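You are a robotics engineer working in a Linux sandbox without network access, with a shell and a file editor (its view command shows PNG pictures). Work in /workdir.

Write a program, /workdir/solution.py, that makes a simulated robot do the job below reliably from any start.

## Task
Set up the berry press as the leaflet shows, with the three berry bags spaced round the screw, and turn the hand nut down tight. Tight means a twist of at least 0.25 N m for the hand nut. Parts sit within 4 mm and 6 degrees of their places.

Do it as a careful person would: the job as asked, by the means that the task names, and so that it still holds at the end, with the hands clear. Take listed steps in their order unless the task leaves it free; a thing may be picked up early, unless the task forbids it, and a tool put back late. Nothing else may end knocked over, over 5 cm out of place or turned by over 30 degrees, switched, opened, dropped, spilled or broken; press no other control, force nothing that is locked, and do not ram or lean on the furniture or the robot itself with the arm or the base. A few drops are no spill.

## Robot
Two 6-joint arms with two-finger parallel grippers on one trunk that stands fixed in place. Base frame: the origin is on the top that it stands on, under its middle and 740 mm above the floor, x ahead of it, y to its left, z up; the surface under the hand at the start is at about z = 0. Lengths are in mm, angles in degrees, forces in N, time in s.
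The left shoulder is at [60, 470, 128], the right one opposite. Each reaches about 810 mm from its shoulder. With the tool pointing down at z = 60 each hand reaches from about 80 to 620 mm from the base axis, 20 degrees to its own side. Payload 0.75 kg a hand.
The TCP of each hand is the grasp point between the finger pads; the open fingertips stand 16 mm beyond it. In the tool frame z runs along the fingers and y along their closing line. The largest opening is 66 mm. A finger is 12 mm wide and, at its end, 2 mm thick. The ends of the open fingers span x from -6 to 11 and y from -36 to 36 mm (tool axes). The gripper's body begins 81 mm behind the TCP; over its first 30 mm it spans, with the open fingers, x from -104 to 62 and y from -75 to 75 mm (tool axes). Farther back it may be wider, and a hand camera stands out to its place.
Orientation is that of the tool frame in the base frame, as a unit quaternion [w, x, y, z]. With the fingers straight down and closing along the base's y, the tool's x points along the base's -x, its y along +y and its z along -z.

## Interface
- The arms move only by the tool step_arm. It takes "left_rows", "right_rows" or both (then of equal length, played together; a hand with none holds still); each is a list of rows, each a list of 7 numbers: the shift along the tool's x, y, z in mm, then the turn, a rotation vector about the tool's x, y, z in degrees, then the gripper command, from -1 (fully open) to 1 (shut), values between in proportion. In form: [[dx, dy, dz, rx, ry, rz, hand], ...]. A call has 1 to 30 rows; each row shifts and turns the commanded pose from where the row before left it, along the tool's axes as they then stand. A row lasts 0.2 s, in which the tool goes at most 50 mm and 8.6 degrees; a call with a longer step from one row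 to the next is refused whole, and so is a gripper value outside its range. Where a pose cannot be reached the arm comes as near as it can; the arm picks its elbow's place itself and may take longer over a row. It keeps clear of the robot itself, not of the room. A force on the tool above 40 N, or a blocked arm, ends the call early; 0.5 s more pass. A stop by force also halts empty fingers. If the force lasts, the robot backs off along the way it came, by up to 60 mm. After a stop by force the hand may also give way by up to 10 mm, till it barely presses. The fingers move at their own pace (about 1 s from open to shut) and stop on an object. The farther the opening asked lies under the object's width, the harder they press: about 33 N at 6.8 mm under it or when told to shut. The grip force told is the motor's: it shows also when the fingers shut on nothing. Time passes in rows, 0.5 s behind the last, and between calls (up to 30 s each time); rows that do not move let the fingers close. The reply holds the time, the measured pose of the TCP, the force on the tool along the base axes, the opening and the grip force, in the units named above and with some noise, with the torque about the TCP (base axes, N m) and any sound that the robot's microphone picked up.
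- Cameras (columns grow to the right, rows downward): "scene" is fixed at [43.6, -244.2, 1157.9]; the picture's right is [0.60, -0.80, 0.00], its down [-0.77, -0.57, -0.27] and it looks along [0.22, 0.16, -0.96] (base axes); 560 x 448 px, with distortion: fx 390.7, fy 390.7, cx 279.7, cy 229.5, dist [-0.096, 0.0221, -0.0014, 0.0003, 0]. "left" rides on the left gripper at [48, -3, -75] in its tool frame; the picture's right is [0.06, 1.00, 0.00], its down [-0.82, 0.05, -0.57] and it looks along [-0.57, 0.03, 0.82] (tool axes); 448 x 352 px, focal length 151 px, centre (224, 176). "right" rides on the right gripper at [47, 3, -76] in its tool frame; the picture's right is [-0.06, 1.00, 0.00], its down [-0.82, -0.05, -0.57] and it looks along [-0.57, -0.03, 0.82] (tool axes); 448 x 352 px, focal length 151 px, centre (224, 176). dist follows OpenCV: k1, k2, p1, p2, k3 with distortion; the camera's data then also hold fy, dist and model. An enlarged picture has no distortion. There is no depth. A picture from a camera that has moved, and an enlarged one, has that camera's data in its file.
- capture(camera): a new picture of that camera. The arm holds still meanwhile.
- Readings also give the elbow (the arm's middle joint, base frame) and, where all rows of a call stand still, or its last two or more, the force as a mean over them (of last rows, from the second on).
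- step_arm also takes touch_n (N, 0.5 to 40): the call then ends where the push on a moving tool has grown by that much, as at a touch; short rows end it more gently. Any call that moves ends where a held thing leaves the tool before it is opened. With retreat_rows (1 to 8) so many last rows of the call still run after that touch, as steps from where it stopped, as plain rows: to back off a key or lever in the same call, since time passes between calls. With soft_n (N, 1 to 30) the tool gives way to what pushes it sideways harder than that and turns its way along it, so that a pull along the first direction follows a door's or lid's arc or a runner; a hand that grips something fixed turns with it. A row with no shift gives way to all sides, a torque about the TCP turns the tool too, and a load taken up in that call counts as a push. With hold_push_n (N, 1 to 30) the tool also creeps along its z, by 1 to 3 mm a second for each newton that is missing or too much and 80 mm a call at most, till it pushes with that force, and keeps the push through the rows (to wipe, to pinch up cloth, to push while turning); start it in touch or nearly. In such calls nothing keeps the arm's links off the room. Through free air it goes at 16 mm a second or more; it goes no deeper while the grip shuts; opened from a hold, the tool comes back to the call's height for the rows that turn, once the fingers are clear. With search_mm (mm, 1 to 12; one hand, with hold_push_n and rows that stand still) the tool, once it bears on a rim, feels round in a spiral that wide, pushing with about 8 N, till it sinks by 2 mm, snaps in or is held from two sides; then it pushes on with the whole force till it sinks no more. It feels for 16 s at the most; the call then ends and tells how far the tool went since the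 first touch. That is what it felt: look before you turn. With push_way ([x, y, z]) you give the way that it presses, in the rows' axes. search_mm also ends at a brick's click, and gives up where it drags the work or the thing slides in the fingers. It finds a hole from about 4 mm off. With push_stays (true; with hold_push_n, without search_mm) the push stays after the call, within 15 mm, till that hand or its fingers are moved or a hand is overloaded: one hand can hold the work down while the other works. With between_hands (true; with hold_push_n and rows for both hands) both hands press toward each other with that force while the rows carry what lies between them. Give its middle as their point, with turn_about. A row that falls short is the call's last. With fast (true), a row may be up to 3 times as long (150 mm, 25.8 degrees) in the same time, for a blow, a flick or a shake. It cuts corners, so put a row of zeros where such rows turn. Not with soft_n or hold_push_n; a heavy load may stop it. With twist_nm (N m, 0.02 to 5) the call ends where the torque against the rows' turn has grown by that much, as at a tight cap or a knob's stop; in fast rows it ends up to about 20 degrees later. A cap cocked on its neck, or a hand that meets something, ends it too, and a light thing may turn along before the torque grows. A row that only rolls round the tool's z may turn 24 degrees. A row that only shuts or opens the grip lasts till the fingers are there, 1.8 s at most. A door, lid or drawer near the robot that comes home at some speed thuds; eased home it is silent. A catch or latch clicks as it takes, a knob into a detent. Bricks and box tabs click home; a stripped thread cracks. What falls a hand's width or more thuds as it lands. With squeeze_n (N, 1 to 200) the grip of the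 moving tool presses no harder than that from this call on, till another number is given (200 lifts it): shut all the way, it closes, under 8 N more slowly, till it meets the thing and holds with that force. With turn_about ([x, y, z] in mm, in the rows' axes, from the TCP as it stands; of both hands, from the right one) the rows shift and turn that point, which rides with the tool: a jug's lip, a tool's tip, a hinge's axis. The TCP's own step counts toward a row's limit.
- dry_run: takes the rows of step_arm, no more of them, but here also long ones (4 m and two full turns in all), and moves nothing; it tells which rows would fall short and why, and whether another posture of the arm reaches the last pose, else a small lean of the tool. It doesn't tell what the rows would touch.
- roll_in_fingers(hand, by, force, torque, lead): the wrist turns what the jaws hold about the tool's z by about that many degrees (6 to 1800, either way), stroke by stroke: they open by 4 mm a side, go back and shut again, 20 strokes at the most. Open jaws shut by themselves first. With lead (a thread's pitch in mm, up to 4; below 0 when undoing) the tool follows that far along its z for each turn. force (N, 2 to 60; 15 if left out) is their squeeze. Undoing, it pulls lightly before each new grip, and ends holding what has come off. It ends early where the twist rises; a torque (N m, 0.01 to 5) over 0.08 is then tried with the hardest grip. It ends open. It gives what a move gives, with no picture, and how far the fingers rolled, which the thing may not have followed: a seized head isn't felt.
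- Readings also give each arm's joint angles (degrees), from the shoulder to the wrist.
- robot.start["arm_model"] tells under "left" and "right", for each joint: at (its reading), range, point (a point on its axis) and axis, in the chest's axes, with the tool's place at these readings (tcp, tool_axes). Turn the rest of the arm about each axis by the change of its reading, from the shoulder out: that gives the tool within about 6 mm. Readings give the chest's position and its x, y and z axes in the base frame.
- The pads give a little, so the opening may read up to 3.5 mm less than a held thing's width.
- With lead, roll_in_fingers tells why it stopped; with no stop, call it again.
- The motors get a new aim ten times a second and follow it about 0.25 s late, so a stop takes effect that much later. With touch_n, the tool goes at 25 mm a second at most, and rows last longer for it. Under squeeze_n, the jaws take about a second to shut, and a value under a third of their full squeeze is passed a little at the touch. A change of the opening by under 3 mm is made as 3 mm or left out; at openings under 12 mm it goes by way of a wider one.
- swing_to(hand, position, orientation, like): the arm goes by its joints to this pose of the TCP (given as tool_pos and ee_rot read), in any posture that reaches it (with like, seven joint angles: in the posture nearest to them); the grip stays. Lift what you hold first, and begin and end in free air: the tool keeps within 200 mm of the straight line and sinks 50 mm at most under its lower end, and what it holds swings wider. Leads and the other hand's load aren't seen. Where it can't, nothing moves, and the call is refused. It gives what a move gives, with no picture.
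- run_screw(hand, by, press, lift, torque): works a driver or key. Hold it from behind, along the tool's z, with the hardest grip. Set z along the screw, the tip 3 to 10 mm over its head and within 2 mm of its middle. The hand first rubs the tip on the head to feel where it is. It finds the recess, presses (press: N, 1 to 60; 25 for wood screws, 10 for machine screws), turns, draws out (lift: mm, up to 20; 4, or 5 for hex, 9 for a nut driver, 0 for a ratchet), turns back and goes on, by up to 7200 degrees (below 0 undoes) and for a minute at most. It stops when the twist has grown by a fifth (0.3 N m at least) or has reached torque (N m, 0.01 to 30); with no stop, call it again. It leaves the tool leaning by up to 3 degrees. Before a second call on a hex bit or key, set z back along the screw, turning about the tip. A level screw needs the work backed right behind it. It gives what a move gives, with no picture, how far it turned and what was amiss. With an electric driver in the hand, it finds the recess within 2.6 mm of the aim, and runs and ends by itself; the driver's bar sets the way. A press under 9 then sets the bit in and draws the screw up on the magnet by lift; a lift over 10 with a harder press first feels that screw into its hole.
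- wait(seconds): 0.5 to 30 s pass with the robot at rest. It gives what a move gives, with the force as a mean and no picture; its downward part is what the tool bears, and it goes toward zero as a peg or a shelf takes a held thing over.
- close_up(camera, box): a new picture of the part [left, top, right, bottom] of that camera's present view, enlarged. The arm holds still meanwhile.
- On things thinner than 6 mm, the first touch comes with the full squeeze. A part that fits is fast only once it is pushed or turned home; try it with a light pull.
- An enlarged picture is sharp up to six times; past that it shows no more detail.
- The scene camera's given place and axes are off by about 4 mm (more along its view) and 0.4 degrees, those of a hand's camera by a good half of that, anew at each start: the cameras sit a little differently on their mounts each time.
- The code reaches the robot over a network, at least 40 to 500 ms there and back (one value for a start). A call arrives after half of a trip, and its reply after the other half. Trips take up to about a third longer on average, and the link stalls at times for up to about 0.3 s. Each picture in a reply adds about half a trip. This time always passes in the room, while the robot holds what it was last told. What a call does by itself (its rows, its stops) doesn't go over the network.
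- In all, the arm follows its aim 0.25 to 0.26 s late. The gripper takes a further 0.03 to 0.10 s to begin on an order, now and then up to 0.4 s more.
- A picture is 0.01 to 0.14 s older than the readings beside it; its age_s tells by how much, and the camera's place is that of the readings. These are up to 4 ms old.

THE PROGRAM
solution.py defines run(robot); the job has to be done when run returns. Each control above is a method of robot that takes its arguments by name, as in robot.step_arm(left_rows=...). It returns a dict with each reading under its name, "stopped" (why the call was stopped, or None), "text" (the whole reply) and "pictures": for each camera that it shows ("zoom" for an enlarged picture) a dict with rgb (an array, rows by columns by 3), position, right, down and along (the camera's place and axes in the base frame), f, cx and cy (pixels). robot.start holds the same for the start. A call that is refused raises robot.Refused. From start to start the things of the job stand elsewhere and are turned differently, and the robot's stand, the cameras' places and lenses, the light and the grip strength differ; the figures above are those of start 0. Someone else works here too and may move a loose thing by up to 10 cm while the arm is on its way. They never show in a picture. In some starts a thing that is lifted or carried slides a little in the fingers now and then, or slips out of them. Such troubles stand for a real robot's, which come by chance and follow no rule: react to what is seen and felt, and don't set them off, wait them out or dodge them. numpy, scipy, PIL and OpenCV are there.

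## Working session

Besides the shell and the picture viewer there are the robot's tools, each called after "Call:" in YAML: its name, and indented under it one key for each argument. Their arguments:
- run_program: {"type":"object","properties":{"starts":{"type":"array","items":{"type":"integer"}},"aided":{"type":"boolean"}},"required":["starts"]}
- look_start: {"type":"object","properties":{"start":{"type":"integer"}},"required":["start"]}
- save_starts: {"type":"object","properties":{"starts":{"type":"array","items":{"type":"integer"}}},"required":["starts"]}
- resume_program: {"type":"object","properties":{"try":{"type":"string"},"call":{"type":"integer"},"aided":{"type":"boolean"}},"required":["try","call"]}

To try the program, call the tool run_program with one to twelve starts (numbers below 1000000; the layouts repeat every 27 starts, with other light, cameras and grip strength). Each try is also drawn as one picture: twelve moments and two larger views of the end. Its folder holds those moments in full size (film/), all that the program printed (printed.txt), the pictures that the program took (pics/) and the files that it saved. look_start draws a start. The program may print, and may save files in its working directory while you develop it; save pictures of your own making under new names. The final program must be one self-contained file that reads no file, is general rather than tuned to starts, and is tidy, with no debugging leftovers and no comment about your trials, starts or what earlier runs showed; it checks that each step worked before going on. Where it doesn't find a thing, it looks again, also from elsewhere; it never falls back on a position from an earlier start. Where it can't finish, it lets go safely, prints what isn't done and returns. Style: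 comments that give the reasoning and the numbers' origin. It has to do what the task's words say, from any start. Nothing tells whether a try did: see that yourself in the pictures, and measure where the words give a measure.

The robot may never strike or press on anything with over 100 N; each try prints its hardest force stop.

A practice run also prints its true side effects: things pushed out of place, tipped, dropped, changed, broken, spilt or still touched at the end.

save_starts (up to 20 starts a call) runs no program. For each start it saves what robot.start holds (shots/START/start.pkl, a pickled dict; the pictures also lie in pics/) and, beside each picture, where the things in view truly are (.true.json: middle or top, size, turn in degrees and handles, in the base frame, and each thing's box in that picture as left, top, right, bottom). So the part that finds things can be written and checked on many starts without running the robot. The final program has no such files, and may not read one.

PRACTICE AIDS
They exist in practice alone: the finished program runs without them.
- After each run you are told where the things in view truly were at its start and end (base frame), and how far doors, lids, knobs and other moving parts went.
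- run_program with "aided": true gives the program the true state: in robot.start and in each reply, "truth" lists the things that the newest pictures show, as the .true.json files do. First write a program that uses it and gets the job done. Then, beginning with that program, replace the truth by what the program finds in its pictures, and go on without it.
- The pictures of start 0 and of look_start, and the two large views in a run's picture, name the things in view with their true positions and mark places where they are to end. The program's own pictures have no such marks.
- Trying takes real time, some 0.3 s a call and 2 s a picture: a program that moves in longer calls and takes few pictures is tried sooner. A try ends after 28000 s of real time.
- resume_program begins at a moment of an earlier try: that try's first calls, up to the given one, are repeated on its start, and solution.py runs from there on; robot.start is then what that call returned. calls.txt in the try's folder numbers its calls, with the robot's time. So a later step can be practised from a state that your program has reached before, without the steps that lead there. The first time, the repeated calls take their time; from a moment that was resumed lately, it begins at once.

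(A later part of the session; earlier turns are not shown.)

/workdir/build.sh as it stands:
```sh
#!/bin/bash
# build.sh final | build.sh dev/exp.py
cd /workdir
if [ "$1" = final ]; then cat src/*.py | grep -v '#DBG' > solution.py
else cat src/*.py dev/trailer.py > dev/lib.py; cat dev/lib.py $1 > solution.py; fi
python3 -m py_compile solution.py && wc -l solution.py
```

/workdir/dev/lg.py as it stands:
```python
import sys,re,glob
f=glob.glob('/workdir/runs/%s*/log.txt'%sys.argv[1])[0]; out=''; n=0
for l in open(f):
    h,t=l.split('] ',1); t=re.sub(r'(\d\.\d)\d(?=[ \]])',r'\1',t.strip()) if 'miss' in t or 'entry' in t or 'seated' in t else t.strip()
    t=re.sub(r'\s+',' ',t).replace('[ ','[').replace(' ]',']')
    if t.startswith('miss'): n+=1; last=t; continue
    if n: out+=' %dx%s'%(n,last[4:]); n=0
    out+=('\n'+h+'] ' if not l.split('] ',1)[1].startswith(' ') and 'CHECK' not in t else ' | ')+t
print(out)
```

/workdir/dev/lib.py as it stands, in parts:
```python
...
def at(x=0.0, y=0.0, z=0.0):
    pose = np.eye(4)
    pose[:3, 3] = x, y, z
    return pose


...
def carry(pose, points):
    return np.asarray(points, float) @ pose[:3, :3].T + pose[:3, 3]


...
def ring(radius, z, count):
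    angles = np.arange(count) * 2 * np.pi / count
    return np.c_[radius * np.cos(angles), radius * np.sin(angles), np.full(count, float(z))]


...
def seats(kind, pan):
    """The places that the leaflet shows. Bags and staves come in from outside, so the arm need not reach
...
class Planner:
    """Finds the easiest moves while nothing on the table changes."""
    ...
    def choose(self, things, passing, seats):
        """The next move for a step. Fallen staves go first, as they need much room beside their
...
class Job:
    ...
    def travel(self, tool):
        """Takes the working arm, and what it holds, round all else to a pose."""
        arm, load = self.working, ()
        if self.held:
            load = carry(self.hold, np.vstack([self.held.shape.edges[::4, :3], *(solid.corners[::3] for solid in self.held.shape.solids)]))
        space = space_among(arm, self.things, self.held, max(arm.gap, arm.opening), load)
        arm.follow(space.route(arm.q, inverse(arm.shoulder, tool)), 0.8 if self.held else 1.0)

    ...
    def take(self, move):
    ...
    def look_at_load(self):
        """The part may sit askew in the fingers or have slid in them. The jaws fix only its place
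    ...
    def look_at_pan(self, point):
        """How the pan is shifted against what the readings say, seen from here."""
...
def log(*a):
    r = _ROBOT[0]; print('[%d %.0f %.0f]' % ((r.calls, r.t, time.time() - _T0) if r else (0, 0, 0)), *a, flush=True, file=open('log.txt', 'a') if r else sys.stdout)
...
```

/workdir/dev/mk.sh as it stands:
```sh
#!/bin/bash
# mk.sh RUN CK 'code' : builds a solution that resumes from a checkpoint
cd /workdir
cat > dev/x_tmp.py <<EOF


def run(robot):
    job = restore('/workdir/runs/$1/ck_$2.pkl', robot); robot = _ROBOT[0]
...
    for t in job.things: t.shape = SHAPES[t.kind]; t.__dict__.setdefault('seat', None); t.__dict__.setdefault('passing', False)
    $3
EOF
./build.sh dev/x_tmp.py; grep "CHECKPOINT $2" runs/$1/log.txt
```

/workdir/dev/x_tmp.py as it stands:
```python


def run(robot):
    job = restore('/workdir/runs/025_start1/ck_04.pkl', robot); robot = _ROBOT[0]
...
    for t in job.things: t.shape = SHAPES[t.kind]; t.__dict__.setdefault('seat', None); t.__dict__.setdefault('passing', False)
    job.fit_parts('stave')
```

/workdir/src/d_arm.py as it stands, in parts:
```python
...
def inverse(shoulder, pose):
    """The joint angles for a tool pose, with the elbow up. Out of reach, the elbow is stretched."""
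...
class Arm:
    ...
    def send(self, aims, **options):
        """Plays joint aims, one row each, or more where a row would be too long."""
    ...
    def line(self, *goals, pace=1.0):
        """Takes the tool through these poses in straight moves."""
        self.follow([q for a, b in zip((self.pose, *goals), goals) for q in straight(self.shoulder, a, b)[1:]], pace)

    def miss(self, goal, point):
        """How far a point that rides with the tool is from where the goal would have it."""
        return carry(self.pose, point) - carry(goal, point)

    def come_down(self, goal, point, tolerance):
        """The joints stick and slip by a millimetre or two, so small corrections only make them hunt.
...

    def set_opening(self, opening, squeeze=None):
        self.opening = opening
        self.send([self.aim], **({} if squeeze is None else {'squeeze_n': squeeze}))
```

View /workdir/m1.png

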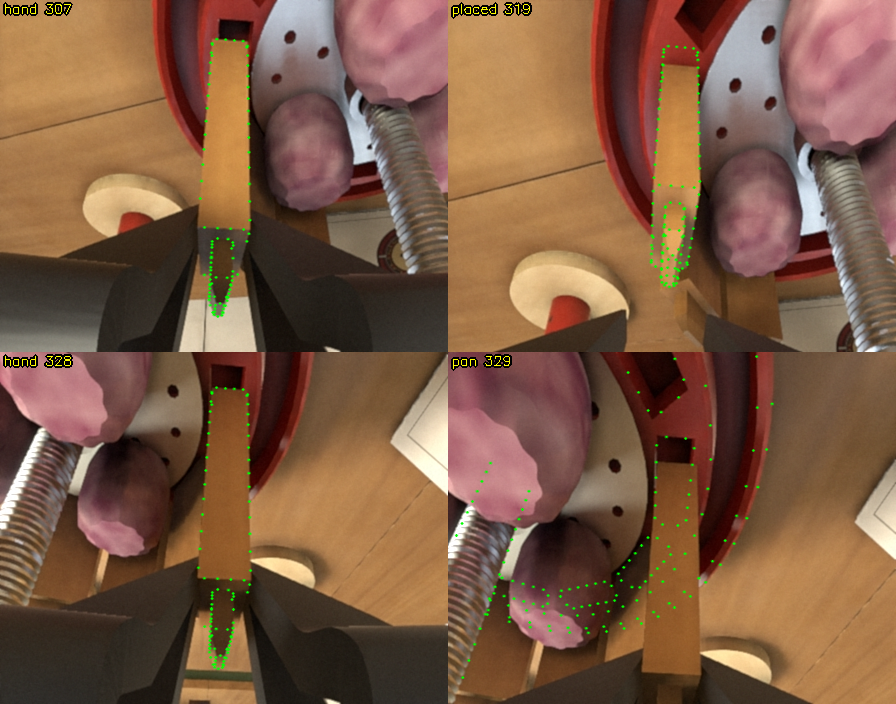

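```bash
cd /workdir; python3 - <<'E'
p='src/d_arm.py'; s=open(p).read()
s=s.replace('''    def set_opening(self''','''    def wiggle(self, radius, shift=(0, 0, 0)):
        """Leads the aim once round a level circle while it keeps its push, which works a chamfer in."""
        pose, lead = self.pose, self.aim - self.q
        self.send([inverse(self.shoulder, at(*point + shift) @ pose) + lead for point in (*ring(radius, 0, 7), [radius, 0, 0], np.zeros(3))])

    def set_opening(self''')
open(p,'w').write(s)
E
cat > /tmp/code.py <<'E'
move = Planner(job.arms, job.things).choose([t for t in job.loose if t.kind == 'stave'], [], [s for s in job.seats['stave'] if s not in [t.seat for t in job.fitted]])
    job.take(move); arm, seat, end = move.arm, move.seat, move.end
    job.travel(seat.ways[0] @ end @ inv(job.hold)); arm.line(seat.ways[1] @ end @ inv(job.hold), pace=0.4)
    rng = np.random.default_rng(0)
    for k in range(14):
        job.look_at_load()
        if k == 0: end = job.look_at_pan(carry(end, [0, 0, 16])) @ end
        tool, foot = end @ inv(job.hold), job.hold[:3, 3]; off = np.r_[rng.normal(0, 0.3 if k < 6 else 1.5, 2), 0]; log('TRY', off)
        shift = arm.come_down(at(*off) @ at(z=21) @ tool, foot, 1.5) @ at(*off)
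        arm.line(shift @ at(z=8) @ tool, pace=0.15); m = lambda: arm.miss(at(z=16) @ tool, foot); log('  entry', m())
        for r in (2.5, 4, 5.5):
            if m()[2] < -4: break
            arm.wiggle(r, -(m() - off) * [0.7, 0.7, 0] - [0, 0, 1]); log('  entry', r, m())
        arm.line(at(z=32) @ tool, pace=0.25)
E
dev/mk.sh 026_start1 07 "$(cat /tmp/code.py)"
```

```text
1539 solution.py
[319 432 227] CHECKPOINT 07 319
```

Call:
resume_program:
  try: "026_start1"
  call: 319
  aided: true

```text
start 1: the program ran to its end; ended at 609 s after 120 calls; force stops 0; side effects: bp stave7 is still touched; picture: runs/027_start1/film.png
truly, at the start (base frame, mm): press pan middle [339.0, 1.0, 85.0], turned -90.0 degrees; drain plate middle [453.0, -380.0, 10.0], turned -4.0 degrees; berry bag middle [462.0, 475.0, 25.0], turned 123.0 degrees; berry bag middle [258.0, 254.0, 25.0], turned -110.0 degrees; berry bag middle [73.0, 215.0, 25.0], turned -111.0 degrees; stave middle [376.0, 441.0, 54.0], turned 160.0 degrees; stave middle [168.0, 190.0, 54.0], turned -101.0 degrees; stave middle [489.0, 361.0, 54.0], turned -84.0 degrees; stave middle [166.0, 142.0, 54.0], turned -2.0 degrees; stave middle [140.0, 84.0, 54.0], turned -53.0 degrees; stave middle [239.0, 472.0, 54.0], turned -155.0 degrees; stave middle [136.0, 257.0, 54.0], turned 125.0 degrees; stave middle [469.0, 270.0, 54.0], turned 30.0 degrees; stave middle [249.0, 182.0, 54.0], turned 44.0 degrees; stave middle [69.0, 161.0, 54.0], turned -74.0 degrees; hoop middle [187.0, -246.0, 8.0], turned -137.0 degrees
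truly, at the end (base frame, mm): press pan middle [339.0, 1.0, 85.0], turned -90.0 degrees; drain plate middle [349.0, 1.0, 56.0], turned 10.0 degrees; berry bag middle [367.0, 31.0, 74.0], turned 4.0 degrees; berry bag middle [313.0, 0.0, 74.0], turned -49.0 degrees; berry bag middle [368.0, -31.0, 74.0], turned -65.0 degrees; stave middle [376.0, 441.0, 54.0], turned 160.0 degrees; stave middle [168.0, 190.0, 54.0], turned -101.0 degrees; stave middle [329.0, -62.0, 84.0], turned -108.0 degrees; stave middle [404.0, -38.0, 84.0], turned -36.0 degrees; stave middle [370.0, -62.0, 84.0], turned -72.0 degrees; stave middle [239.0, 472.0, 54.0], turned -155.0 degrees; stave middle [136.0, 257.0, 54.0], turned 125.0 degrees; stave middle [415.0, 0.0, 111.0], turned 0.0 degrees; stave middle [249.0, 182.0, 54.0], turned 44.0 degrees; stave middle [69.0, 161.0, 54.0], turned -74.0 degrees; hoop middle [187.0, -246.0, 8.0], turned -137.0 degrees
```

```bash
cd /workdir; python3 dev/lg.py 027
```

```text
 | located 0.87 [-0.68 -0.89 -0.35 0.04 -0.14 -0.16] 1x [0.7 -1.7 0.7] | gap 12.8 24.6 [0.93 -1.51 -0.19] | in hand 0.84 [2.16 -0.1 -0.11 -0.26 0.27 -0.21] | pan 0.73 43 [0.12 0.45 -0.36 -0.02 -0.02 -0.]
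[329 447 112] TRY [0.04 -0.04 0.] 2x [1.0 -0.1 -2.4] | entry [3.5 -1.9 0.1] | entry 2.5 [-0.1 1.6 -4.3] | in hand 0.85 [0.03 0.03 -0.28 -0.17 -0.41 -0.04]
[335 455 122] TRY [0.19 0.03 0.] 3x [-0.6 -0.8 -0.8] | entry [1.4 -1.5 0.1] | entry 2.5 [-0.6 0.9 -2.0] | entry 4 [1.3 -0.4 1.5] | entry 5.5 [1.3 -0.1 1.1] | in hand 0.85 [-0.03 -0.01 0.02 -0.01 0.45 0.13]
[344 469 140] TRY [-0.16 0.11 0.] 3x [-0.4 -0.6 -0.9] | entry [2.1 -0.0 -0.8] | entry 2.5 [-0.2 0.5 -2.8] | entry 4 [0.7 -0.4 0.4] | entry 5.5 [1.4 -0.1 3.4] | in hand 0.86 [-0.04 -0.04 0.1 -0.03 -0.04 0.26]
[353 483 157] TRY [0.39 0.28 0.] 4x [0.6 0.2 -0.8] | entry [2.4 -0.1 -0.7] | entry 2.5 [0.7 1.4 -2.9] | entry 4 [1.9 0.2 -0.0] | entry 5.5 [2.1 0.2 1.0] | in hand 0.86 [-0.01 0.02 -0.02 0.12 -0.02 -0.06]
[363 499 177] TRY [-0.21 -0.38 0.] 3x [0.4 0.5 0.6] | entry [1.6 -0.8 -0.2] | entry 2.5 [-0.4 0.5 -4.2] | in hand 0.85 [-0.01 -0.01 0.07 -0.07 0.37 -0.05]
[370 508 189] TRY [-0.19 0.01 0.] 5x [0.0 -0.5 0.4] | entry [1.5 -1.2 0.2] | entry 2.5 [-0.4 1.0 -2.0] | entry 4 [1.3 -0.5 2.3] | entry 5.5 [1.2 0.3 3.2] | in hand 0.86 [-0.01 -0.01 -0.01 -0.02 -0.77 0.23]
[381 525 209] TRY [-3.49 -0.33 0.] 2x [-0.4 -0.5 -2.3] | entry [-2.2 -2.7 0.1] | entry 2.5 [-1.2 1.2 0.1] | entry 4 [-2.4 0.2 2.6] | entry 5.5 [-2.2 -0.0 1.5] | in hand 0.87 [0.08 -0.03 -0.37 -0.19 -0.59 0.07]
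[389 538 223] TRY [-1.87 -1.1 0.] 3x [-0.4 -1.4 -1.7] | entry [-0.5 -3.5 0.0] | entry 2.5 [-0.7 0.1 1.8] | entry 4 [-0.4 -0.8 3.5] | entry 5.5 [-0.8 -0.9 0.3] | in hand 0.89 [-0.1 0.01 0.02 -0.04 -0.38 0.05]
[398 552 240] TRY [-0.82 -0.47 0.] 3x [0.4 0.7 -0.2] | entry [0.9 0.4 -4.3] | in hand 0.85 [0.08 0.03 -0.29 0.42 0.35 -0.38]
[404 559 247] TRY [0.62 1.56 0.] 2x [-0.4 -0.3 -1.8] | entry [1.9 0.6 -0.9] | entry 2.5 [0.6 2.0 -4.0] | in hand 0.81 [-0.02 0. -0.01 0.18 -0.34 -0.1]
[410 567 257] TRY [-0.19 2.05 0.] 3x [0.4 0.3 -2.2] | entry [-0.3 2.0 -8.0] | in hand 0.85 [-0.03 -0.02 0.13 0.03 -0.14 0.03]
[416 574 265] TRY [-1. 0.53 0.] 3x [0.4 0.4 -1.5] | entry [-0.2 1.5 -9.3] | in hand 0.87 [0. -0.01 -0.05 0.01 -0.03 -0.01]
[422 581 272] TRY [1.36 0.14 0.] 2x [0.0 -0.2 -0.8] | entry [2.8 -0.3 -0.3] | entry 2.5 [2.6 -0.6 -0.1] | entry 4 [2.5 1.0 0.2] | entry 5.5 [2.6 1.2 0.2] | in hand 0.84 [-0.03 0.03 0.03 -0.1 0.16 0.02]
[430 594 287] TRY [-1.12 -1.38 0.] 4x [0.2 0.4 -1.2] | entry [0.7 -1.9 0.1] | entry 2.5 [-1.3 -1.1 1.2] | entry 4 [-0.7 -1.0 1.4] | entry 5.5 [0.2 -1.4 4.3]
```

```bash
cd /workdir; ls; ls src dev runs; wc -l src/*.py; cat build.sh; cat dev/mk.sh; cat src/a_base.py src/b_shapes.py
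```

```text
__pycache__
build.sh
dev
m1.png
m2.png
m3.png
mont.py
pics
runs
shots
showstarts.py
solution.py
src
start0
dev:
__pycache__
base.py
cal1.pkl
cal16.pkl
cal6.pkl
geo.py
geo2.py
geo3.py
lg.py
lib.py
m_cal.py
m_cal2.py
m_cal3.py
m_cal4.py
m_cal5.py
m_cal6.py
m_cal7.py
m_cal8.py
m_cal9.py
m_creep.py
m_grip.py
m_hyst.py
m_hyst2.py
m_lag.py
m_lag2.py
m_pan.py
mk.sh
pan_fit.pkl
pan_fit2.pkl
plot.py
show.py
showlog.py
t1.py
t2.py
t3.py
t4.py
t5.py
t6.py
t_cal.py
t_pan.py
t_plan.py
t_sur.py
trailer.py
vis0.py
x_cal.py
x_leaf.py
x_servo.py
x_shapes.py
x_survey.py
x_tmp.py

runs:
002_start1
003_start1
005_start1
006_start12
007_start12
008_start1
008_start16
008_start6
009_start6
010_start6
011_start12
011_start2
012_start0
012_start1
012_start11
012_start12
012_start13
012_start15
012_start2
012_start3
012_start7
012_start8
013_start0
013_start8
014_start0
015_start0
016_start8
017_start8
018_start8
019_start8
020_start0
020_start1
020_start11
020_start12
020_start13
020_start2
020_start3
020_start7
021_start1
022_start1
023_start1
023_start29
023_start34
023_start38
024_start1
025_start1
026_start1
027_start1

src:
a_base.py
b_shapes.py
c_vision.py
d_arm.py
e_world.py
f_calib.py
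g_survey.py
h_plan.py
i_job.py
   78 src/a_base.py
  228 src/b_shapes.py
  189 src/c_vision.py
  187 src/d_arm.py
   94 src/e_world.py
  156 src/f_calib.py
  173 src/g_survey.py
  165 src/h_plan.py
  185 src/i_job.py
 1455 total
#!/bin/bash
# build.sh final | build.sh dev/exp.py
cd /workdir
if [ "$1" = final ]; then cat src/*.py | grep -v '#DBG' > solution.py
else cat src/*.py dev/trailer.py > dev/lib.py; cat dev/lib.py $1 > solution.py; fi
python3 -m py_compile solution.py && wc -l solution.py
#!/bin/bash
# mk.sh RUN CK 'code' : builds a solution that resumes from a checkpoint
cd /workdir
cat > dev/x_tmp.py <<EOF


def run(robot):
    job = restore('/workdir/runs/$1/ck_$2.pkl', robot); robot = _ROBOT[0]
    for k, v in dict(seats={}, held=None).items(): job.__dict__.setdefault(k, v)
    for t in job.things: t.shape = SHAPES[t.kind]; t.__dict__.setdefault('seat', None); t.__dict__.setdefault('passing', False)
    $3
EOF
./build.sh dev/x_tmp.py; grep "CHECKPOINT $2" runs/$1/log.txt
"""Sets up the berry press: drain plate, three bags, ten staves, hoop, ram and hand nut.

Lengths are in mm and angles in degrees; a pose is a 4 x 4 matrix in the base frame.
"""
import itertools

import cv2
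import numpy as np
from numpy.linalg import inv, norm
from scipy.optimize import least_squares
from scipy.spatial import ConvexHull
from scipy.spatial.transform import Rotation

DEG = np.pi / 180


class Trouble(Exception):
    """A step did not work out; its text says what was seen or felt."""


# ---------------------------------------------------------------- poses

def at(x=0.0, y=0.0, z=0.0):
    pose = np.eye(4)
    pose[:3, 3] = x, y, z
    return pose


def _turn(i, j, angle):
    pose = np.eye(4)
    pose[i, i] = pose[j, j] = np.cos(angle * DEG)
    pose[j, i] = np.sin(angle * DEG)
    pose[i, j] = -pose[j, i]
    return pose


def rx(angle):
    return _turn(1, 2, angle)


def ry(angle):
    return _turn(2, 0, angle)


def rz(angle):
    return _turn(0, 1, angle)


def from_step(step):
    """The pose that a shift and a rotation vector (six numbers) lead to."""
    pose = at(*step[:3])
    pose[:3, :3] = cv2.Rodrigues(np.asarray(step[3:], float) * DEG)[0]
    return pose


def to_step(pose):
    return np.r_[pose[:3, 3], Rotation.from_matrix(pose[:3, :3]).as_rotvec() / DEG]


def carry(pose, points):
    return np.asarray(points, float) @ pose[:3, :3].T + pose[:3, 3]


def unit(vectors):
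    return vectors / (norm(vectors, axis=-1, keepdims=True) + 1e-12)


def bearing(vector):
    return np.arctan2(vector[1], vector[0]) / DEG


def lean(pose):
    """The angle between a pose's z axis and the vertical."""
    return np.arccos(np.clip(pose[2, 2], -1, 1)) / DEG


def wrap(angle, period=360):
    return (angle + period / 2) % period - period / 2


# ---------------------------------------------------------------- shapes

class Solid:
    """A convex body, given by its corners. It blocks sight lines and paths."""

    def __init__(self, corners, planes=None):
        self.corners = np.asarray(corners, float)
        if planes is None:
            planes = ConvexHull(self.corners).equations
            planes = planes[np.unique(planes.round(4) + 0.0, axis=0, return_index=True)[1]]
        self.planes = planes
        self.middle = (self.corners.min(0) + self.corners.max(0)) / 2
        self.radius = norm(self.corners - self.middle, axis=1).max()

    def moved(self, pose):
        return Solid(carry(pose, self.corners), self.planes @ inv(pose))

    def distance(self, points):
        """Exact over a face, a little short near an edge, negative inside."""
        return (points @ self.planes[:, :3].T + self.planes[:, 3]).max(-1)

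    def hides(self, points, eye, swell):
        """Which sight lines pass through the body when it is swollen by so many mm."""
        start = points @ self.planes[:, :3].T + self.planes[:, 3] - swell
        slope = (eye - points) @ self.planes[:, :3].T
        cut = -start / np.where(abs(slope) < 1e-9, 1e-9, slope)
        enter = np.where(slope <= -1e-9, cut, 0).max(1).clip(min=0)
        return enter < np.where(slope > -1e-9, cut, 1).min(1).clip(max=1)


def box(xs, ys, zs):
    return np.array(list(itertools.product(xs, ys, zs)), float)


def ring(radius, z, count):
    angles = np.arange(count) * 2 * np.pi / count
    return np.c_[radius * np.cos(angles), radius * np.sin(angles), np.full(count, float(z))]


class Shape:
    """A part as convex solids, with points along the edges that a camera can see."""

    def __init__(self, step=5.0):
        self.step = step
        self.solids = []
        self.edges = np.zeros((0, 6))       # point and direction
        self.flanks = np.zeros((0, 4))      # radius, z and normal of turned surfaces
        self.tints = np.zeros((0, 5))       # point, colour and how much that colour counts there

    @property
    def middle(self):
        corners = np.vstack([solid.corners for solid in self.solids])
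        return (corners.min(0) + corners.max(0)) / 2

    @property
    def radius(self):
        return norm(np.vstack([solid.corners for solid in self.solids]) - self.middle, axis=1).max()

    def tint(self, points, colour, weight):
        self.tints = np.vstack([self.tints, [[*point, colour, weight / len(points)] for point in points]])
        return self

    def line(self, a, b):
        a, b = np.asarray(a, float), np.asarray(b, float)
        count = int(np.clip(round(norm(b - a) / self.step), 1, 14))
        points = a + (b - a) * ((np.arange(count) + 0.5) / count)[:, None]
        self.edges = np.vstack([self.edges, np.c_[points, np.tile(unit(b - a), (count, 1))]])
        return self

    def loop(self, corners):
        for a, b in zip(corners, np.roll(corners, -1, axis=0)):
            self.line(a, b)
        return self

    def circle(self, radius, z):
        points = ring(radius, z, int(np.clip(2 * np.pi * radius / self.step, 16, 48)))
        self.edges = np.vstack([self.edges, np.c_[points, np.cross([0, 0, 1 / radius], points)]])
        return self

    def block(self, corners, edges=True):
        solid = Solid(corners)
        self.solids.append(solid)
        on_face = abs(solid.corners @ solid.planes[:, :3].T + solid.planes[:, 3]) < 1e-3
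        for i, j in itertools.combinations(range(len(corners) if edges else 0), 2):
            if (on_face[i] & on_face[j]).sum() >= 2:
                self.line(solid.corners[i], solid.corners[j])
        return self

    def turned(self, profile, outline=True):
        """A convex body of revolution about z, from (radius, z) pairs going up."""
        self.block(np.vstack([ring(r * 1.005, z, 20) for r, z in profile]), edges=False)
        for a, b in zip(np.array(profile[:-1], float), np.array(profile[1:], float)):
            count = int(norm(b - a) / self.step) if outline else 0
            normal = unit(np.array([b[1] - a[1], a[0] - b[0]]))
            for k in range(count):
                self.flanks = np.vstack([self.flanks, np.r_[a + (b - a) * (k + 0.5) / count, normal]])
        return self

    def outline(self, eye):
        """The edges, and the points where sight lines from eye graze turned surfaces."""
        r, z, out, up = self.flanks.T
        cosine = (r - up * (eye[2] - z) / out) / (norm(eye[:2]) + 1e-9)
        parts = [self.edges]
        for side in (-1, 1):
            angle = bearing(eye) * DEG + side * np.arccos(cosine.clip(-1, 1))
            points = np.c_[r * np.cos(angle), r * np.sin(angle), z]
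            normals = np.c_[out * np.cos(angle), out * np.sin(angle), up]
            parts.append(np.c_[points, unit(np.cross(normals, points - eye))][abs(cosine) < 1])
        return np.vstack(parts)


# The parts' sizes were measured in enlarged pictures from calibrated hand cameras.
# Each part's origin is in the middle of its foot; the pan's x points along its spout.
PAN_TOP, SOCKET_FLOOR, SOCKET_RADIUS, SCREW_TOP = 46.1, 30.0, 67.13, 170.0
PLATE_TOP, BAG_TOP, STAVE_SHOULDER, STAVE_TOP, RAM_TOP = 2.5, 50.0, 90.0, 108.0, 56.0
PINK, GREY = 3, 4       # the colours' layers in a survey


def pan_shape():
    shape = Shape(6).turned([(104, 0), (104, 42)], outline=False).turned([(82, 30), (82, PAN_TOP)], outline=False)
    shape.turned([(7.6, PAN_TOP), (7.6, SCREW_TOP)]).block(box((100, 124), (-11, 11), (20, 42)), edges=False)
    shape.circle(104, 42).circle(98.9, 42).circle(82.05, PAN_TOP).circle(6.1, SCREW_TOP)
    for k in range(10):
        shape.loop(carry(rz(36 * k), box((59.9, 74.36), (-16.75, 16.75), (PAN_TOP,))[[0, 1, 3, 2]]))
    return shape


def plate_shape():
    shape = Shape(4).turned([(57, 0), (57, PLATE_TOP)]).turned([(12.5, PLATE_TOP), (12.5, 19.5)])
    shape.circle(57, PLATE_TOP).circle(12.5, PLATE_TOP).circle(12.5, 19.5).circle(8.65, 19.5)
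    return shape.tint(ring(40, PLATE_TOP, 12), GREY, 0.3).tint(ring(68, 0, 12), GREY, -0.3)


def bag_shape():
    shape = Shape(3).turned([(14.5, 0), (18.5, 3), (21.2, 8), (21.8, 25), (20.6, 42), (17.5, 47), (12.6, BAG_TOP)])
    for z in (15, 33):
        shape.tint(ring(16, z, 10), PINK, 1).tint(ring(38, z, 12), PINK, -0.5)
    return shape.circle(12.6, BAG_TOP - 0.5)


def stave_shape():
    """x runs through the thickness. The foot has a chamfer of 2 mm, the tenon a taper."""
    shape = Shape(4).block(box((-7, 7), (-16.5, 16.5), (2, STAVE_SHOULDER)))
    return shape.block(np.vstack([box((-3, 3), (-11, 11), (STAVE_SHOULDER, 102)), box((-1.2, 1.2), (-7, 7), (STAVE_TOP,))]))


def hoop_shape():
    """x runs through the lugs."""
    shape = Shape(4).circle(76.2, 16).circle(72, 16).circle(76.2, 0).circle(72, 0)
    wall = np.vstack([carry(rz(side * 9), box((72.5, 76.7), (0,), (0, 16))) for side in (-1, 1)])
    for k in range(20):
        shape.block(carry(rz(18 * k), wall), edges=False)
    return shape.block(box((76, 97.8), (-3, 3), (0, 16))).block(box((-97.8, -76), (-3, 3), (0, 16)))


def ram_shape():
    shape = Shape(4).turned([(56.2, 0), (56.2, 16)]).turned([(19, 16), (19, RAM_TOP)])
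    return shape.circle(56.2, 0).circle(56.2, 16).circle(19, 16).circle(19, RAM_TOP).circle(8.9, RAM_TOP)


def nut_shape():
    shape = Shape(3).turned([(16, 0), (16, 23.8)]).circle(16, 0).circle(16, 23.8).circle(8.2, 23.8)
    for k in range(4):
        shape.block(carry(rz(90 * k), box((15, 28.4), (-5.4, 5.4), (9.3, 22.5))))
    return shape


def rack_shape():
    shape = Shape(8).block(box((-54, 54), (-100, 100), (0, 23.8)))
    for x, y in itertools.product((-26, 26), range(-76, 77, 38)):
        shape.loop(box((x - 17.4, x + 17.4), (y - 7.9, y + 7.9), (23.8,))[[0, 1, 3, 2]])
    return shape


def leaflet_shape():
    """An A3 sheet that leans back by 30 degrees on a stand; the origin is under its front edge."""
    shape = Shape(8).block(np.vstack([box((0, 190), (-210, 210), (0,)), box((148,), (-210, 210), (257,))]), edges=False)
    shape.line((0, -210, 0), (0, 210, 0)).line((0, -210, 0), (74, -210, 128)).line((0, 210, 0), (74, 210, 128))
    across = np.linspace(-200, 200, 12)
    return shape.tint(box((9,), across, (15,)), GREY, 1).tint(box((-12,), across, (0,)), GREY, -1) \
                .tint(box((9, 19), (-200, 200), (15,)), GREY, 0.5).tint(box((9, 19), (-222, 222), (15,)), GREY, -0.5)


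SHAPES = {'pan': pan_shape(), 'plate': plate_shape(), 'bag': bag_shape(), 'stave': stave_shape(), 'hoop': hoop_shape(),
          'ram': ram_shape(), 'nut': nut_shape(), 'rack': rack_shape(), 'leaflet': leaflet_shape()}


class Thing:
    """A part or an obstacle at a known place."""

    def __init__(self, kind, pose):
        self.kind, self.shape = kind, SHAPES[kind]
        self.seat, self.passing = None, False
        self.put(pose)

    def put(self, pose):
        self.pose, self.middle = pose, carry(pose, self.shape.middle)
        self.solids = [solid.moved(pose) for solid in self.shape.solids]


# The gripper in the tool frame, measured in pictures from the other hand. A row of FINGER
# is a cross-section: z, lowest and highest x, inner and outer face beyond half the opening.
FINGER = np.array([[16, -3.5, 9.5, 0, 2.5], [0, -9.5, 12.5, 1.5, 9], [-20, -16, 16, 4, 17],
                   [-45, -25, 26, 7, 26], [-81, -29, 30, 9, 29]])
GRIPPER_BODY = np.array(
    [[0, y, -98, 25] for y in range(-60, 61, 20)]                           # the fingers' rail
    + [[-24, 0, -98, 20], [51, 0, -86, 16], [36, 0, -108, 20]]              # its middle, the camera
    + [[-88, 0, -122, 38], [-106, 0, -112, 20], [-52, 0, -122, 28]]         # the bracket
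    + [[0, 0, z, 40] for z in (-135, -170, -200)], float)                   # motor and wrist


def finger_points(gap, side, levels, across):
    low, high, inner, outer = (np.interp(-levels, -FINGER[:, 0], FINGER[:, k]) for k in range(1, 5))
    return np.vstack([np.c_[low + (high - low) * share, side * (gap / 2 + face), levels]
                      for share in np.linspace(0, 1, across) for face in (inner, outer)])


def finger_solids(gap):
    return [Solid(finger_points(gap, side, FINGER[:, 0], 2)) for side in (-1, 1)]


def gripper_balls(gap):
    """The gripper as balls (x, y, z, radius); the slim fingers as points on their faces."""
    levels = np.array([16, 11, 5, -2, -10, -19, -29, -40, -52, -66, -80.0])
    points = np.vstack([finger_points(gap, side, levels, 4) for side in (-1, 1)])
    return np.vstack([np.c_[points, np.zeros(len(points))], GRIPPER_BODY])
```

```bash
cd /workdir; cat src/d_arm.py src/e_world.py
```

```text
# ---------------------------------------------------------------- the arms

# The links and ranges are those of robot.start["arm_model"], without its fixed third joint.
SHOULDER = {'left': at(60, 470, 128), 'right': at(60, -470, 128)}
OTHER = {'left': 'right', 'right': 'left'}
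ELBOW, FOREARM, HAND = (59.55, 0, 300), 300, 199.7
# Kept well inside the ranges, and off the stretched elbow and the straight wrist.
LOWEST = np.array([-130, -95, 24, -160, 14, -167])
HIGHEST = np.array([130, 63, 165, 160, 119, 167])
PARKED = np.array([0, -50, 112, 0, 95, 0.0])     # folded up over its own base
OPEN = 66.0


def links(shoulder, q):
    """The poses of elbow, wrist and tool."""
    elbow = shoulder @ rz(q[0]) @ ry(q[1]) @ at(*ELBOW) @ ry(q[2])
    wrist = elbow @ at(z=FOREARM) @ rz(q[3]) @ ry(q[4])
    return elbow, wrist, wrist @ rz(q[5]) @ at(z=HAND)


def forward(shoulder, q):
    return links(shoulder, q)[2]


def inverse(shoulder, pose):
    """The joint angles for a tool pose, with the elbow up. Out of reach, the elbow is stretched."""
    pose = inv(shoulder) @ pose
    wrist = pose[:3, 3] - HAND * pose[:3, 2]
    upper, kink = norm(ELBOW), np.arctan2(ELBOW[0], ELBOW[2])
    bend = np.arccos(np.clip((wrist @ wrist - upper ** 2 - FOREARM ** 2) / (2 * upper * FOREARM), -1, 1))
    pitch = np.arctan2(norm(wrist[:2]), wrist[2]) - np.arctan2(FOREARM * np.sin(bend), upper + FOREARM * np.cos(bend))
    q = bearing(wrist), (pitch - kink) / DEG, (bend + kink) / DEG
    rest = (rz(q[0]) @ ry(q[1] + q[2]))[:3, :3].T @ pose[:3, :3]
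    return np.array([*q, bearing(rest[:2, 2]), lean(rest), bearing([-rest[2, 0], rest[2, 1]])])


def allowed(q):
    """Within the ranges, with the wrist not so near the shoulder's axis that it would whirl round."""
    reach = (ry(q[1]) @ at(*ELBOW) @ ry(q[2]))[0] @ [0, 0, FOREARM, 1]
    return bool((q > LOWEST).all() and (q < HIGHEST).all() and reach > 70)


def straight(shoulder, start, goal, step=12):
    """Joint angles along a straight move of the tool from one pose to another."""
    move = to_step(inv(start) @ goal)
    count = int(max(norm(move[:3]) / step, norm(move[3:]) / 4)) + 1
    return [inverse(shoulder, start @ from_step(move * k / count)) for k in range(count + 1)]


def slack(q):
    """How far a joint's aim must lead it to keep it going down (first row) or up in angle, as
    measured in free air. Shoulder and elbow lift the arm's weight when their angle goes down."""
    shoulder = 1.5 + 1.4 * (ry(q[1]) @ at(*ELBOW))[0, 3] / 300
    return np.array([[-0.12, -max(shoulder, 0.6), -0.7, -0.12, -0.25, -0.12], [0.12, -0.15, 0.0, 0.12, 0.25, 0.12]])


class Arm:
    """One arm with its camera. Joint angles are the true ones: readings plus calibrated offsets."""

    def __init__(self, robot, side):
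        self.robot, self.side, self.reply = robot, side, robot.start
        self.wide = robot.start['pictures'][side]
        self.shoulder, self.offset = SHOULDER[side], np.zeros(6)
        self.told_mount = inv(self.told_pose()) @ camera_pose(self.wide)
        self.mount = self.told_mount
        self.opening = OPEN
        self.aim = self.q       # the joint readings that the motors aim at

    def told_pose(self):
        w, x, y, z = self.reply[self.side + '_ee_rot']
        pose = at(*self.reply[self.side + '_tool_pos'])
        pose[:3, :3] = Rotation.from_quat([x, y, z, w]).as_matrix()
        return pose

    @property
    def q(self):
        return inverse(SHOULDER[self.side], self.told_pose()) + self.offset

    @property
    def pose(self):
        return forward(self.shoulder, self.q)

    @property
    def gap(self):
        return self.reply[self.side + '_finger_gap']

    def look(self, point, radius):
        """An enlarged picture round a point. The joints creep, so the picture's own pose is used."""
        local = carry(inv(self.pose @ self.mount), point)
        scale = self.wide['f'] / max(local[2], 20)
        return self.look_box(zoom_box(self.wide, local[:2] * scale + [self.wide['cx'], self.wide['cy']], 1.27 * radius * scale))

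    def look_box(self, corners):
        picture = self.robot.close_up(camera=self.side, box=corners)['pictures']['zoom']
        view = View(picture, None)
        view.reading, view.gap = inverse(SHOULDER[self.side], camera_pose(picture) @ inv(self.told_mount)), self.gap
        return self.place_view(view)

    def place_view(self, view):
        view.tool = forward(self.shoulder, view.reading + self.offset)
        view.pose = view.tool @ self.mount
        view.fingers = [solid.moved(view.tool) for solid in finger_solids(view.gap)]
        return view

    def synchronise(self):
        """Rows count from the commanded pose, which no reading tells; swing_to sets it outright."""
        pose = self.told_pose()
        x, y, z, w = Rotation.from_matrix(pose[:3, :3]).as_quat()
        self.reply = self.robot.swing_to(hand=self.side, position=pose[:3, 3].tolist(), orientation=[w, x, y, z],
                                         like=list(self.reply[self.side + '_joint angles']))
        self.aim = inverse(SHOULDER[self.side], pose)

    def send(self, aims, **options):
        """Plays joint aims, one row each, or more where a row would be too long."""
        rows, reached = [], []
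        for start, goal in zip([self.aim] + aims, aims):
            for count in itertools.count(1):
                between = [start + (goal - start) * k / count for k in range(count + 1)]
                poses = [forward(self.shoulder, q) for q in between]
                steps = [to_step(inv(a) @ b) for a, b in zip(poses, poses[1:])]
                if all(norm(step[:3]) < 49 and norm(step[3:]) < 8.5 for step in steps):
                    break
            rows += [[*step.tolist(), 1 - 2 * self.opening / OPEN] for step in steps]
            reached += between[1:]
        for first in range(0, len(rows), 30):
            self.reply = self.robot.step_arm(**{self.side + '_rows': rows[first:first + 30]}, **options)
            self.aim = reached[first:first + 30][-1]
            if self.reply['stopped']:
                self.aim = self.q - self.offset       # a stop sets the commanded pose to the measured one
                raise Trouble(f"the {self.side} arm was stopped: {self.reply['stopped']}")

    def follow(self, path, pace=1.0):
        """Goes through a list of joint angles, starting and ending gently, with the aims leading
        each joint by its slack. Pace 1 is 200 mm or 37 degrees a second."""
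        path = np.array([self.q, *path])
        dense = [path[0]]
        for a, b in zip(path, path[1:]):
            count = int(abs(b - a).max() / 4) + 1
            dense += [a + (b - a) * (k + 1) / count for k in range(count)]
        dense, poses = np.array(dense), [forward(self.shoulder, q) for q in dense]
        steps = np.array([to_step(inv(a) @ b) for a, b in zip(poses, poses[1:])])
        rows = np.max([norm(steps[:, :3], axis=1) / 40, norm(steps[:, 3:], axis=1) / 7.4, abs(np.diff(dense, axis=0)).max(1) / 9], 0)
        way = np.r_[0, np.cumsum(rows / pace + 1e-9)]
        count = int(np.ceil(way[-1] + min(1.5, way[-1])))
        speed = np.minimum(np.minimum(np.arange(count), np.arange(count)[::-1]) * 0.35 + 0.4, 1)
        stops = np.cumsum(speed) / speed.sum() * way[-1]
        lead, last, aims = self.aim + self.offset - path[0], path[0], []
        for q in np.transpose([np.interp(stops, way, angles) for angles in dense.T]):
            down, up = slack(q)
            moves = abs(q - last) > 0.12
            lead = np.where(moves, np.where(q > last, up, down), lead)
            last = np.where(moves, q, last)
            aims.append(q + lead - self.offset)
        self.send(aims)

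    def line(self, *goals, pace=1.0):
        """Takes the tool through these poses in straight moves."""
        self.follow([q for a, b in zip((self.pose, *goals), goals) for q in straight(self.shoulder, a, b)[1:]], pace)

    def miss(self, goal, point):
        """How far a point that rides with the tool is from where the goal would have it."""
        return carry(self.pose, point) - carry(goal, point)

    def come_down(self, goal, point, tolerance):
        """The joints stick and slip by a millimetre or two, so small corrections only make them hunt.
        Instead the last stretch down is repeated, with the aim shifted against the miss. Returns that shift."""
        shift = np.zeros(3)
        self.line(goal, pace=0.4)
        for _ in range(6):
            miss = self.miss(goal, point)
            log('    miss', miss)  #DBG
            if norm(miss[:2]) < tolerance and abs(miss[2]) < 2.5:
                break
            shift -= 0.6 * miss.clip(-5, 5)
            self.line(at(*shift + [0, 0, 12]) @ goal, at(*shift) @ goal, pace=0.25)
        return at(*shift)

    def wiggle(self, radius, shift=(0, 0, 0)):
        """Leads the aim once round a level circle while it keeps its push, which works a chamfer in."""
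        pose, lead = self.pose, self.aim - self.q
        self.send([inverse(self.shoulder, at(*point + shift) @ pose) + lead for point in (*ring(radius, 0, 7), [radius, 0, 0], np.zeros(3))])

    def set_opening(self, opening, squeeze=None):
        self.opening = opening
        self.send([self.aim], **({} if squeeze is None else {'squeeze_n': squeeze}))


# ---------------------------------------------------------------- keeping clear

def octagon(width, top):
    return carry(rz(22.5), np.vstack([ring(width / 2 / np.cos(22.5 * DEG), z, 8) for z in (0, top)]))


# The camera post between the arms, and each arm's base plate, column, shoulder and wiring box.
POST = [Solid(octagon(110, 110)), Solid(np.vstack([box((-45, 30), (-30, 30), (100,)), box((-150, 30), (-30, 30), (900,))]))]
BASES = [Solid(corners + [*shoulder[:2, 3], 0]) for shoulder in SHOULDER.values()
         for corners in (octagon(203, 7), octagon(134, 82), octagon(116, 150), box((-200, -60), (-65, 65), (0, 70)))]


def walls(things=()):
    """The room's walls may begin just behind the table, and 140 mm beyond its sides."""
    sides = [max([640] + [sign * thing.middle[1] + 160 for thing in things]) for sign in (-1, 1)]
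    return [Solid(box(xs, ys, (0, 900))) for xs, ys in (((755, 900), (-900, 900)), ((-300, 900), (-sides[0], -1000)),
                                                       ((-300, 900), (sides[1], 1000)))]


def parked_arm(side):
    x, y = SHOULDER[side][:2, 3]
    return Solid(box((x - 250, x + 170), (y - 90, y + 90), (240, 560)))


class Space:
    """The room that one arm has, with its fingers at some opening and perhaps a load (points in
    the tool frame) between them."""

    def __init__(self, arm, solids, gap=OPEN, load=()):
        self.shoulder, self.solids = arm.shoulder, list(solids) + POST + BASES + [parked_arm(OTHER[arm.side])]
        self.balls = np.vstack([gripper_balls(gap), np.c_[np.reshape(load, (-1, 3)), np.zeros(len(load))]])
        self.middles = np.array([solid.middle for solid in self.solids])
        self.radii = np.array([solid.radius for solid in self.solids])

    def clearance(self, q, enough=40.0):
        """The least distance from the table and the solids, up to `enough`."""
        elbow, wrist, tool = links(self.shoulder, q)
        forearm = elbow[:3, 3] + (wrist - elbow)[:3, 3] * np.linspace(0, 1, 7)[:, None]
        points = np.vstack([carry(tool, self.balls[:, :3]), forearm])
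        radii = np.r_[self.balls[:, 3], np.full(7, 42.0)]
        least = min(enough, (points[:, 2] - radii).min())
        apart = np.sqrt(((points ** 2).sum(1)[:, None] - 2 * points @ self.middles.T + (self.middles ** 2).sum(1)).clip(min=0))
        apart -= radii[:, None] + self.radii
        for k in np.flatnonzero(apart.min(0) < least):
            near = apart[:, k] < least
            if near.any():
                least = min(least, np.maximum(self.solids[k].distance(points[near]) - radii[near], apart[near, k]).min())
        return least

    def free(self, q, margin):
        return allowed(q) and self.clearance(q, margin) >= margin

    def route(self, start, goal, margin=28.0):
        """Joint angles that lead from start to goal: directly, by way of a lifted arm, or along two
        random trees that grow till they meet. Near either end, the room that there is there will do."""
        ends = [(forward(self.shoulder, q)[:3, 3], min(margin, self.clearance(q) - 3)) for q in (start, goal)]
        chance, sweep = np.random.default_rng(0), np.array([1, 1, 1, 0.5, 0.5, 0.25])

        def passable(a, b):
            count = int(abs((b - a) * sweep).max() / 1.5) + 1
            for q in a + (b - a) * chance.permutation(np.arange(1, count + 1) / count)[:, None]:
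                place = forward(self.shoulder, q)[:3, 3]
                need = min(margin, *(room + 0.25 * norm(place - end) for end, room in ends))
                if self.clearance(q, need) < need or not (allowed(q) or abs(q - start).max() < 8):
                    return False
            return True

        def lifted(q, by):
            return np.r_[q[0], max(q[1] - by, min(q[1], -45)), q[2:]]

        detours = [[]] + [[lifted((start + goal) / 2, by)] for by in (8, 16)]
        detours += [[lifted(start, a), lifted(goal, b)] for a, b in sorted(itertools.product((0, 8, 18, 35), repeat=2), key=sum)[1:]]
        for detour in detours:
            path = [start, *detour, goal]
            if all(passable(a, b) for a, b in zip(path, path[1:])):
                return path[1:]
        trees = [[start]], [[goal]]     # each node is kept as the whole way to it
        for k in range(1500):
            own, other = trees[k % 2], trees[1 - k % 2]
            target = chance.uniform(np.minimum(start, goal) - 50, np.maximum(start, goal) + 50)
            way = min(own, key=lambda way: norm((way[-1] - target) * sweep))
            node = way[-1] + (target - way[-1]) * min(1, chance.uniform(4, 30) / norm((target - way[-1]) * sweep))
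            if passable(way[-1], node):
                own.append(way + [node])
                back = min(other, key=lambda way: norm((way[-1] - node) * sweep))
                if passable(node, back[-1]):
                    path = (own[-1] + back[::-1])[::1 - 2 * (k % 2)]
                    for i in range(len(path)):      # cut the corners that can be cut
                        while i + 2 < len(path) and passable(path[i], path[i + 2]):
                            del path[i + 1]
                    return path[1:]
        raise Trouble('no free way for the arm')
```

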